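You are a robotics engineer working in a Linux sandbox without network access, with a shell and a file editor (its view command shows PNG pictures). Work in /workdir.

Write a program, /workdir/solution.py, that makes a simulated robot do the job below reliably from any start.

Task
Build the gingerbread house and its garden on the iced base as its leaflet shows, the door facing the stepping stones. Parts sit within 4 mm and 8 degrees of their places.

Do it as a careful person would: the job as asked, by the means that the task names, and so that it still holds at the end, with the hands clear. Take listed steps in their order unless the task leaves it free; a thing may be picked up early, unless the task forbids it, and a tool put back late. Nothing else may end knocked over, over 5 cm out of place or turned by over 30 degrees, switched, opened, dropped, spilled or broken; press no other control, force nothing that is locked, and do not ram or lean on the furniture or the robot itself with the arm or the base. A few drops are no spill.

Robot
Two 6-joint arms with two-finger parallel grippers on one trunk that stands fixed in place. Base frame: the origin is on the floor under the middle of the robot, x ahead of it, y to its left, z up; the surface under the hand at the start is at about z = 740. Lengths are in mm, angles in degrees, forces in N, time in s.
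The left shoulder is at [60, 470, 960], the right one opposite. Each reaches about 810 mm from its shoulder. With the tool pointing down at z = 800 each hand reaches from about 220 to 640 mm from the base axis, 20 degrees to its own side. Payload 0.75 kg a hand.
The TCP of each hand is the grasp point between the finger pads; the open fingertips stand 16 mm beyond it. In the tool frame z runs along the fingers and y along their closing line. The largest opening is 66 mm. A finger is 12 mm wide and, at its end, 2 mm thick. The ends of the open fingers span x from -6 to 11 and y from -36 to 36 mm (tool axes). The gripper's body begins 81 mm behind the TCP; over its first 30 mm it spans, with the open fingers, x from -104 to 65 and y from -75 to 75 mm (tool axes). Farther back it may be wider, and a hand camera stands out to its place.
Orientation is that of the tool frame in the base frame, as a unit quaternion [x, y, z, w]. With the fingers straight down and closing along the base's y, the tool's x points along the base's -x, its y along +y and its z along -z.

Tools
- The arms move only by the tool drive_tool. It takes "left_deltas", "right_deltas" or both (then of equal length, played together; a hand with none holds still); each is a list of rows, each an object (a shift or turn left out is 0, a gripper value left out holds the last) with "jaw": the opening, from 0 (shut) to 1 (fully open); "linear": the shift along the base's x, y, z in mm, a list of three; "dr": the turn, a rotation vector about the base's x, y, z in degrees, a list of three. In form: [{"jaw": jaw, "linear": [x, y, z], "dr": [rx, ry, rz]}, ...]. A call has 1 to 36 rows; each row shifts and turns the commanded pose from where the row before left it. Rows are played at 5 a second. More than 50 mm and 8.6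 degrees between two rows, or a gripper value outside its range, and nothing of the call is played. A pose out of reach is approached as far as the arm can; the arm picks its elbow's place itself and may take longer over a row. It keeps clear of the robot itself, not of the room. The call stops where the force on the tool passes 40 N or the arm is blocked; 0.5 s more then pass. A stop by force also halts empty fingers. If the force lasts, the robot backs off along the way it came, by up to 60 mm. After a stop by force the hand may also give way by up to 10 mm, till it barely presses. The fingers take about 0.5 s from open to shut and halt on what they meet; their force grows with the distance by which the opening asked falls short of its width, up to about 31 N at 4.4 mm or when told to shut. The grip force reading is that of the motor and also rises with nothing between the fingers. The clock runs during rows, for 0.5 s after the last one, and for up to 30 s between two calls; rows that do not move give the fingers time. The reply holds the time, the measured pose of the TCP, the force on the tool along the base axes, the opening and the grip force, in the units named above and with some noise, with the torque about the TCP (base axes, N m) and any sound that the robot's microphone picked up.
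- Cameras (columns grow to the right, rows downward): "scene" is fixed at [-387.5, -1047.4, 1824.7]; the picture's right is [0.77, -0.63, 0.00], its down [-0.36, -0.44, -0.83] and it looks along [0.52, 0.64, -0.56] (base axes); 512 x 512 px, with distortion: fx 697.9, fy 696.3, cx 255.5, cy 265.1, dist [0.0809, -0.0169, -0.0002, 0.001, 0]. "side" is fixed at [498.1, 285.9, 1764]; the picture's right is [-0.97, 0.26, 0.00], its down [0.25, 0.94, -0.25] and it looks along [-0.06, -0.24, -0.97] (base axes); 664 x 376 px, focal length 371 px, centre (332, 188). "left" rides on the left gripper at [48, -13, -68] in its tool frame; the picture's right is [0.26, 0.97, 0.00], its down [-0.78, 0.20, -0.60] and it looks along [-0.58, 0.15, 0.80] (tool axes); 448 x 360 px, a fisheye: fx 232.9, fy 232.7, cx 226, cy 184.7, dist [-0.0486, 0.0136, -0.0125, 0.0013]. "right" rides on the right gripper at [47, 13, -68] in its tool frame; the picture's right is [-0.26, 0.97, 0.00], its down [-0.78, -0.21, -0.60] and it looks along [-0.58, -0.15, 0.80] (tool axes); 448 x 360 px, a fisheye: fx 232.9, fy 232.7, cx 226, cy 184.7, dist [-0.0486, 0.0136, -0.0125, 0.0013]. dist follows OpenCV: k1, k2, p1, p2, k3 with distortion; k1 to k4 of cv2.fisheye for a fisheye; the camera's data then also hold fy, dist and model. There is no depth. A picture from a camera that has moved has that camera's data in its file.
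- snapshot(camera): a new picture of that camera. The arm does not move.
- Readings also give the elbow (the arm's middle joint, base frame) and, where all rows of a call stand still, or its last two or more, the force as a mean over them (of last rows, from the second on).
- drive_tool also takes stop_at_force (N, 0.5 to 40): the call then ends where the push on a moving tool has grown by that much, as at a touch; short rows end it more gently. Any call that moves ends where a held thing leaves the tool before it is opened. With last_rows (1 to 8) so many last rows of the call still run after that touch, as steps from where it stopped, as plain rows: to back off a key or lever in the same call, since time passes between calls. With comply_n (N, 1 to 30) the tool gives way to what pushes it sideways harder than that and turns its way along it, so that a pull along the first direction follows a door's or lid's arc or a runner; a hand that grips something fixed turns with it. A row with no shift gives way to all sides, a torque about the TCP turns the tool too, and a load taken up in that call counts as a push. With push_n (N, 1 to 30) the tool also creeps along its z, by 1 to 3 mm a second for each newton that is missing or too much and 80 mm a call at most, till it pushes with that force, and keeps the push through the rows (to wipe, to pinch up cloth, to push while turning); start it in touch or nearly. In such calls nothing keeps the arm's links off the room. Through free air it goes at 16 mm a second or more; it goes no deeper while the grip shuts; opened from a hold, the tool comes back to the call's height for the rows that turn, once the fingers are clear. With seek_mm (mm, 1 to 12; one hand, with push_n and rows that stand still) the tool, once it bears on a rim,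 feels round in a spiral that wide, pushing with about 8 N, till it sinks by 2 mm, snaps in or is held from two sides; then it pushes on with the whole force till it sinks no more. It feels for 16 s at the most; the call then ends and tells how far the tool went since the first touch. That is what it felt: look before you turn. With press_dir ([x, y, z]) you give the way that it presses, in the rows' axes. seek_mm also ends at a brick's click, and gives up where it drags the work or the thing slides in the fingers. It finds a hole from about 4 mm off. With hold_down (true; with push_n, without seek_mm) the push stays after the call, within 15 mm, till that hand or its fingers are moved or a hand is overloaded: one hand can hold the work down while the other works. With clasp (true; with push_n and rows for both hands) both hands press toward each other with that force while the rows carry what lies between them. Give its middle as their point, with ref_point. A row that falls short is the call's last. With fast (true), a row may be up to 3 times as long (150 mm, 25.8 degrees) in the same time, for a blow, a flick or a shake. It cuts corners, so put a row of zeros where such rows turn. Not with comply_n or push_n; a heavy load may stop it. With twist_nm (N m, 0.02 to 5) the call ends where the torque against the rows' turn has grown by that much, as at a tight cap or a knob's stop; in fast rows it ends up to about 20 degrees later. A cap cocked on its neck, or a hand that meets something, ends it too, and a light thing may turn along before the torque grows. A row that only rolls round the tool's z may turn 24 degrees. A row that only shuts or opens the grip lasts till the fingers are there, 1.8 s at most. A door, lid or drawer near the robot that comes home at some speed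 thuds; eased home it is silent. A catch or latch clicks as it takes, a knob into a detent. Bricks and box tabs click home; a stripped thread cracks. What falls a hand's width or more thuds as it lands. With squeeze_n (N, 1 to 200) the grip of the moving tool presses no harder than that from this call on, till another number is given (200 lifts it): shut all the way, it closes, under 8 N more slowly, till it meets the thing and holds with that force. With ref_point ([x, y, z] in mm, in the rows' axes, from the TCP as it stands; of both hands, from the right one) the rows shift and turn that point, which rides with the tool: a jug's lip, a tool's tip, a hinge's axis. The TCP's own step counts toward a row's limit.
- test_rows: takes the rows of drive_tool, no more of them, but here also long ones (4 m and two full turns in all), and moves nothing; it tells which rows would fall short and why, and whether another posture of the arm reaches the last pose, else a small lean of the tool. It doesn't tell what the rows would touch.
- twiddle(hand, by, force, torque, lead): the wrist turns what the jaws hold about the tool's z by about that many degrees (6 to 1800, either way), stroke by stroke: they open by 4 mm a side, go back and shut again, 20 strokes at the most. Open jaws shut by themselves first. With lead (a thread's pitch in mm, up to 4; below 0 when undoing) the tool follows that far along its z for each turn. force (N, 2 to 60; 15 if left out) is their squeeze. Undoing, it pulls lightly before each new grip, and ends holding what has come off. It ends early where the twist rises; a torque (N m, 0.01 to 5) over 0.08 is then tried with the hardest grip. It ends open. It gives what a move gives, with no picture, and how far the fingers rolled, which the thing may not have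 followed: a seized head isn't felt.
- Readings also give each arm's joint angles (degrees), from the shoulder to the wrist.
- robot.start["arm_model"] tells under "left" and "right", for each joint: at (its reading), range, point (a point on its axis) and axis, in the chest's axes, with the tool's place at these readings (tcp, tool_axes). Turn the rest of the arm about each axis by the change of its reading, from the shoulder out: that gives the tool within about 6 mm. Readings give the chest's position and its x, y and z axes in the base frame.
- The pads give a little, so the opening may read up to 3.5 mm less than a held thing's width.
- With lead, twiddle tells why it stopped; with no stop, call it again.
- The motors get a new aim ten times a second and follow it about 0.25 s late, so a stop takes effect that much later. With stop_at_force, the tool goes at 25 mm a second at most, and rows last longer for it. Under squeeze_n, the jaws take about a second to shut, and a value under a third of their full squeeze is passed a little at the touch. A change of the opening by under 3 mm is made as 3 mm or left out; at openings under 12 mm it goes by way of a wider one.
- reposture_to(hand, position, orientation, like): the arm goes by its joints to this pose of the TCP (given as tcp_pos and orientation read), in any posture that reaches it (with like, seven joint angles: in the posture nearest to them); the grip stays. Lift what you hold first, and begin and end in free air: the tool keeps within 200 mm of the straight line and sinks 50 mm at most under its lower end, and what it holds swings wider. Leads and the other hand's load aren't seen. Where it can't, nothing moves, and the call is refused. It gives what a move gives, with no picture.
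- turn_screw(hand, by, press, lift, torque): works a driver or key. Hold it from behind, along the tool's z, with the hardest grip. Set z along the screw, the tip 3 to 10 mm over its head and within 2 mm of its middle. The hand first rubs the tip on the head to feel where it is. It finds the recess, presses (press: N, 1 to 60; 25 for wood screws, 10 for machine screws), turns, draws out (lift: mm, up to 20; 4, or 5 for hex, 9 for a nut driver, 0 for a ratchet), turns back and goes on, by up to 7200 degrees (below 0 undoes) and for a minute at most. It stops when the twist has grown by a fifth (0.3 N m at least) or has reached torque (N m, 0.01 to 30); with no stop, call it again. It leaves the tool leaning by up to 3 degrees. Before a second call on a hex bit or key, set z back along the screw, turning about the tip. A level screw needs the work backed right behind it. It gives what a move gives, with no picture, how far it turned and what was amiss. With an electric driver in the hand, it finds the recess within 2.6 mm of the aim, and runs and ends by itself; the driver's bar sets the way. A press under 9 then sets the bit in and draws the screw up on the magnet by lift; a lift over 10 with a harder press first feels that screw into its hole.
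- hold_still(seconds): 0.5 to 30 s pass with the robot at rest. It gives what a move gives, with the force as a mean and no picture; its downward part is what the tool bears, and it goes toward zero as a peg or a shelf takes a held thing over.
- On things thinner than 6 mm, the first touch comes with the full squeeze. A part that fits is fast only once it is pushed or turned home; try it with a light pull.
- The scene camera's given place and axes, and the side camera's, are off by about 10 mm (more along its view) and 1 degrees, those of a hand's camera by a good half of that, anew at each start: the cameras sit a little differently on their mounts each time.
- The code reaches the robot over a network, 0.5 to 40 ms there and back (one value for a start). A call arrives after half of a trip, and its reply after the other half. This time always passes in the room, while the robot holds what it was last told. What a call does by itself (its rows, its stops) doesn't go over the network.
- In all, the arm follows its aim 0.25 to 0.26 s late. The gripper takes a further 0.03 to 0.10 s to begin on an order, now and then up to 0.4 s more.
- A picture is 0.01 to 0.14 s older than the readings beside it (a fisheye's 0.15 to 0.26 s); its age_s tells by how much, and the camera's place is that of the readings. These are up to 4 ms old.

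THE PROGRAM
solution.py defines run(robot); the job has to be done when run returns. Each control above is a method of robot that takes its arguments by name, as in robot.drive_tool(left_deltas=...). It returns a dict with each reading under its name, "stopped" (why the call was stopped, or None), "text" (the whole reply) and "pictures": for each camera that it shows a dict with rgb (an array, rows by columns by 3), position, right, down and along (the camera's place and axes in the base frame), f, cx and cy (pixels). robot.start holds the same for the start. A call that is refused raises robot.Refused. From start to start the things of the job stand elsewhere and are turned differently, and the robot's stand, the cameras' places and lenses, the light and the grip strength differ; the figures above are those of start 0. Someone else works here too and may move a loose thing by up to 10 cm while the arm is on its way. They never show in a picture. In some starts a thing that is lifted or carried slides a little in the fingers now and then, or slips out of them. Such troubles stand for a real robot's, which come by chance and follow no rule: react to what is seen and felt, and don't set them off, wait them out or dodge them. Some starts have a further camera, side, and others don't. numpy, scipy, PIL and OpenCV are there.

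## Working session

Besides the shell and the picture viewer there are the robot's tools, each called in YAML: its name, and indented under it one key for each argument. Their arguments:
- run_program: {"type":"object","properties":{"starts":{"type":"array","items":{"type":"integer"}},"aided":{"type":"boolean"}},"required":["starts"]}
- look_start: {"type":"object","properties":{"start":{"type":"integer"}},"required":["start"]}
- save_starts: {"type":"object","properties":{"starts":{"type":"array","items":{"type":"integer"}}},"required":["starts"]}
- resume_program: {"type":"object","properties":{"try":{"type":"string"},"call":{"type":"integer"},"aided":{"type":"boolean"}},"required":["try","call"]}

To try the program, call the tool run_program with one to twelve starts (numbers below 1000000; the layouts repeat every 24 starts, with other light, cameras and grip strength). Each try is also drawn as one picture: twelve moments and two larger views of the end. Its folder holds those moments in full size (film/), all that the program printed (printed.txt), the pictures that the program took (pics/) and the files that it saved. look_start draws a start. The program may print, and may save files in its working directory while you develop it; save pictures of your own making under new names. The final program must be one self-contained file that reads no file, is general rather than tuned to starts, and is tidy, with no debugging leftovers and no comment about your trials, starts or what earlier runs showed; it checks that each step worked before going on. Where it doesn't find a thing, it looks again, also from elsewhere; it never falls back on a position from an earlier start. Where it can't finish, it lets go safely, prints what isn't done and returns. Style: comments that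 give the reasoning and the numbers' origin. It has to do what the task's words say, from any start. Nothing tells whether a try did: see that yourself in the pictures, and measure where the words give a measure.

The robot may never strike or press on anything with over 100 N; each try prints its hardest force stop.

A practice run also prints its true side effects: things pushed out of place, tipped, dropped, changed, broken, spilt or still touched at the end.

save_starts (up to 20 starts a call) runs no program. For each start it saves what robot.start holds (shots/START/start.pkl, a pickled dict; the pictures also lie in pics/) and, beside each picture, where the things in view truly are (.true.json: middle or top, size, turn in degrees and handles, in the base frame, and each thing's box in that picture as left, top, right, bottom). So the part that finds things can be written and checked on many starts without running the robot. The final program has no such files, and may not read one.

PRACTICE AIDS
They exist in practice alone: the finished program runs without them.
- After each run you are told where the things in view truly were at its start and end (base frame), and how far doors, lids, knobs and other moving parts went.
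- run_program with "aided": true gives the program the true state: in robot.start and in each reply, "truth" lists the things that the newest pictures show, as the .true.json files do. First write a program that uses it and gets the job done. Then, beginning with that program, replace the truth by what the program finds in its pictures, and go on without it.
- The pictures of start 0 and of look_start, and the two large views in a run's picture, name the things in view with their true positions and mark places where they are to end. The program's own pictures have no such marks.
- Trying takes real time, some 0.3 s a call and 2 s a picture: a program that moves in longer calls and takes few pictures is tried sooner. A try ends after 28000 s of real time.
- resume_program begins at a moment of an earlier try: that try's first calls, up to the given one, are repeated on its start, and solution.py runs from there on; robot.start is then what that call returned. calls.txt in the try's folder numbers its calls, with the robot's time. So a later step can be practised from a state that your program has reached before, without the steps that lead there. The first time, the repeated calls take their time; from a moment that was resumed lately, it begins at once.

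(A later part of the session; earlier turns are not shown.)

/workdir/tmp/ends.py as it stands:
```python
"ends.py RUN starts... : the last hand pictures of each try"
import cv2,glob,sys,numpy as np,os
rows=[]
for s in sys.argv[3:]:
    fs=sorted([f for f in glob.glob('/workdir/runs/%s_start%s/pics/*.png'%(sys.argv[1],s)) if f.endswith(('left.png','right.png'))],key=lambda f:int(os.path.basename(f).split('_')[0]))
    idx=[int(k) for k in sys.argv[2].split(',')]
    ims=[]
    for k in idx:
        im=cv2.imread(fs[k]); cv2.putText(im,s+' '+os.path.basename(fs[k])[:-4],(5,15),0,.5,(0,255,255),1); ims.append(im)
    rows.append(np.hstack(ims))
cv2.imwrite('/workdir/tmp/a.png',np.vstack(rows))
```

run_program:
  starts: [210,211]
  aided: false

```text
start 210: the program ran to its end; ended at 2251 s after 1515 calls; force stops 0; side effects: none; picture: runs/050_start210/film.png
truly, at the start (base frame, mm): iced base middle [535.0, -165.0, 749.0], turned -90.0 degrees; side wall middle [517.0, 110.0, 775.0], turned -88.0 degrees; footed tree half middle [433.0, 152.0, 779.0], turned -88.0 degrees; pointed tree half middle [437.0, 62.0, 782.0], turned -88.0 degrees; side wall middle [558.0, 112.0, 775.0], turned -88.0 degrees; footed tree half middle [478.0, 64.0, 779.0], turned -88.0 degrees; pointed tree half middle [474.0, 153.0, 782.0], turned -88.0 degrees; door gable middle [640.0, 116.0, 791.0], turned -88.0 degrees; window gable middle [599.0, 114.0, 791.0], turned -88.0 degrees; chocolate fence middle [391.0, 171.0, 764.0], turned -88.0 degrees; chocolate fence middle [394.0, 105.0, 764.0], turned -88.0 degrees; chocolate fence middle [397.0, 39.0, 764.0], turned -88.0 degrees; lollipop middle [666.0, -254.0, 748.0], turned 133.0 degrees;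 roof panel middle [319.0, -243.0, 755.0], turned -55.0 degrees; lollipop middle [362.0, -71.0, 747.0], turned 159.0 degrees; roof panel middle [586.0, -468.0, 755.0], turned 51.0 degrees
truly, at the end (base frame, mm): iced base middle [520.0, -175.0, 749.0], turned -92.0 degrees; side wall middle [549.0, -99.0, 779.0], turned 178.0 degrees; footed tree half middle [500.0, -264.0, 782.0], turned -92.0 degrees; pointed tree half middle [576.0, -266.0, 795.0], turned 178.0 degrees; side wall middle [547.0, -183.0, 779.0], turned 178.0 degrees; footed tree half middle [575.0, -266.0, 782.0], turned -92.0 degrees; pointed tree half middle [501.0, -264.0, 795.0], turned -2.0 degrees; door gable middle [507.0, -141.0, 803.0], turned -92.0 degrees; window gable middle [588.0, -143.0, 803.0], turned -92.0 degrees; chocolate fence middle [437.0, -265.0, 768.0], turned -92.0 degrees; chocolate fence middle [438.0, -202.0, 768.0], turned -92.0 degrees; chocolate fence middle [442.0, -77.0, 768.0], turned 88.0 degrees; lollipop middle [470.0, -175.0, 776.0], turned 118.0 degrees; roof panel middle [547.0, -179.0, 832.0], turned -92.0 degrees; lollipop middle [471.0, -87.0, 776.0], turned 89.0 degrees; roof panel middle [546.0, -105.0, 832.0], turned 88.0 degrees
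The house and its garden are built.

start 211: the program ran to its end; ended at 2232 s after 1506 calls; force stops 0; side effects: none; picture: runs/050_start211/film.png
truly, at the start (base frame, mm): iced base middle [536.0, -48.0, 749.0], turned -90.0 degrees; side wall middle [497.0, 226.0, 775.0], turned -88.0 degrees; footed tree half middle [413.0, 269.0, 779.0], turned -88.0 degrees; pointed tree half middle [416.0, 179.0, 782.0], turned -88.0 degrees; side wall middle [538.0, 227.0, 775.0], turned -88.0 degrees; footed tree half middle [457.0, 180.0, 779.0], turned -88.0 degrees; pointed tree half middle [454.0, 270.0, 782.0], turned -88.0 degrees; door gable middle [620.0, 230.0, 791.0], turned -88.0 degrees; window gable middle [579.0, 228.0, 791.0], turned -88.0 degrees; chocolate fence middle [372.0, 289.0, 764.0], turned -88.0 degrees; chocolate fence middle [374.0, 223.0, 764.0], turned -88.0 degrees; chocolate fence middle [375.0, 157.0, 764.0], turned -88.0 degrees; lollipop middle [339.0, -2.0, 747.0], turned 7.0 degrees; roof panel middle [217.0, -300.0, 755.0], turned 176.0 degrees; lollipop middle [392.0, -105.0, 747.0], turned -109.0 degrees; roof panel middle [764.0, -339.0, 755.0], turned -47.0 degrees
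truly, at the end (base frame, mm): iced base middle [338.0, -24.0, 749.0], turned -90.0 degrees; side wall middle [366.0, 52.0, 779.0], turned 0.0 degrees; footed tree half middle [319.0, -114.0, 782.0], turned -90.0 degrees; pointed tree half middle [396.0, -113.0, 795.0], turned -180.0 degrees; side wall middle [366.0, -32.0, 779.0], turned -1.0 degrees; footed tree half middle [396.0, -114.0, 782.0], turned -90.0 degrees; pointed tree half middle [320.0, -113.0, 795.0], turned -180.0 degrees; door gable middle [326.0, 10.0, 803.0], turned -90.0 degrees; window gable middle [407.0, 9.0, 803.0], turned -90.0 degrees; chocolate fence middle [257.0, -117.0, 768.0], turned 90.0 degrees; chocolate fence middle [257.0, 70.0, 768.0], turned 90.0 degrees; chocolate fence middle [257.0, -54.0, 768.0], turned -90.0 degrees; lollipop middle [288.0, -25.0, 776.0], turned 112.0 degrees; roof panel middle [365.0, -28.0, 832.0], turned -91.0 degrees; lollipop middle [286.0, 60.0, 776.0], turned 150.0 degrees; roof panel middle [367.0, 46.0, 832.0], turned 89.0 degrees
The house and its garden are built.
```

```bash
cd /workdir/tmp; cat > m050.txt <<'E'
210:520 -175 749 -92;549 -99 779 178;500 -264 782 -92;576 -266 795 178;547 -183 779 178;575 -266 782 -92;501 -264 795 -2;507 -141 803 -92;588 -143 803 -92;437 -265 768 -92;438 -202 768 -92;442 -77 768 88;470 -175 776 118;547 -179 832 -92;471 -87 776 89;546 -105 832 88
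211:338 -24 749 -90;366 52 779 0;319 -114 782 -90;396 -113 795 -180;366 -32 779 -1;396 -114 782 -90;320 -113 795 -180;326 10 803 -90;407 9 803 -90;257 -117 768 90;257 70 768 90;257 -54 768 -90;288 -25 776 112;365 -28 832 -91;286 60 776 150;367 46 832 89
E
python3 meas.py m050.txt; cd ..; md5sum solution.py final_v13.py runs/050_start21*/solution.py; python3 tmp/ends.py 050 -4,-3,-2,-1 210 211; grep -n -i -E "truth|pickle|open\(|imwrite|start [0-9]|trial|debug" solution.py; sed -n 1,30p solution.py
```

```text
210 places filled 15 worst 4.2 mm (roof) worst turn 0 deg
211 places filled 15 worst 2.4 mm (roof) worst turn 1 deg
ca64e088751db35cef5018403c1d59a7  solution.py
ca64e088751db35cef5018403c1d59a7  final_v13.py
ca64e088751db35cef5018403c1d59a7  runs/050_start210/solution.py
ca64e088751db35cef5018403c1d59a7  runs/050_start211/solution.py
1411:                trial = self.solve(moves)[1]
1412:                if trial.cost < result.cost - 15:
1413:                    result, self.moves = trial, moves
"""Build the gingerbread house and its garden on the iced base, in the leaflet's order.

Units are mm, degrees and N. A pose is a 4x4 matrix; most helpers take whole stacks of them.
"""
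import contextlib
import copy
import heapq
import itertools

import cv2
import numpy as np
from scipy.optimize import least_squares
from scipy.spatial.transform import Rotation

TABLE = 740.0   # height of the table top, from the task
X, Y, Z = np.eye(3)


class Trouble(Exception):
    """A step did not work out; the caller looks again and tries anew."""


# ---------------------------------------------------------------------------------------------
# Poses
# ---------------------------------------------------------------------------------------------

def shift(x=0.0, y=0.0, z=0.0):
    x, y, z = np.broadcast_arrays(x, y, z)
    pose = np.tile(np.eye(4), x.shape + (1, 1))
    pose[..., :3, 3] = np.stack([x, y, z], -1)
```

View /workdir/runs/050_start210/film.png

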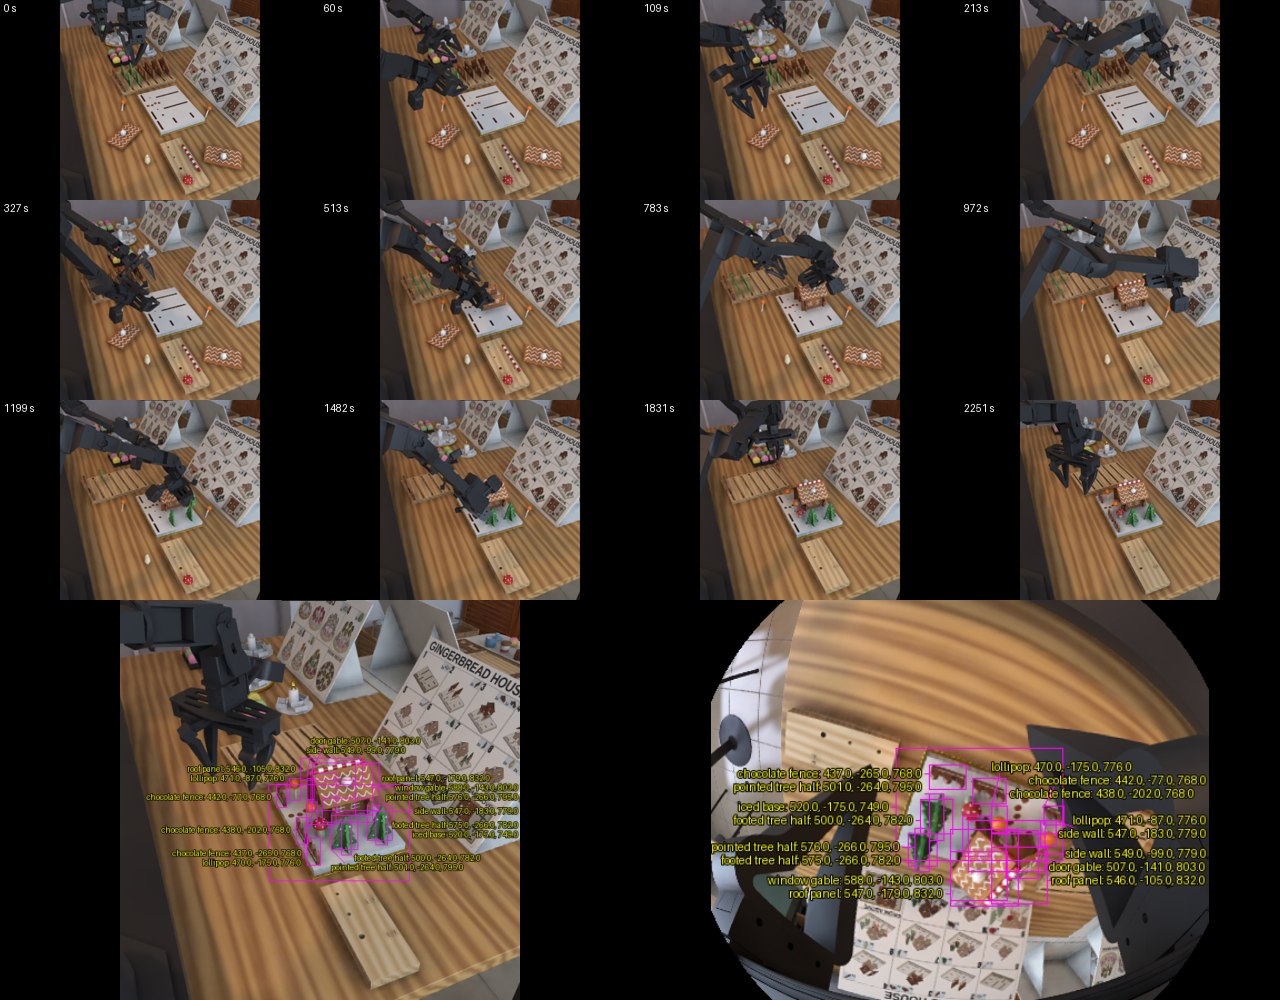

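View /workdir/tmp/a.png

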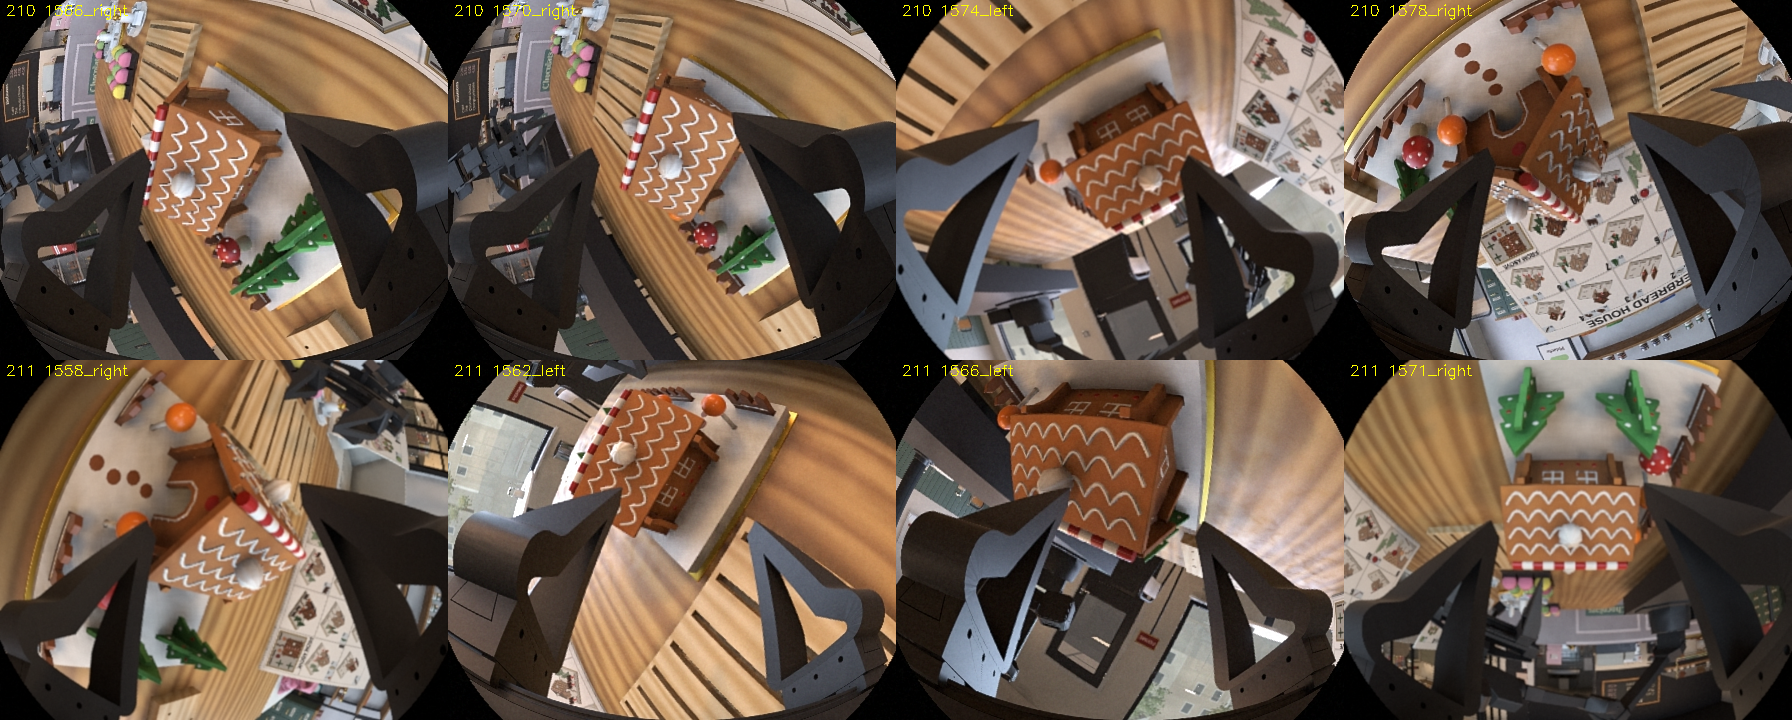

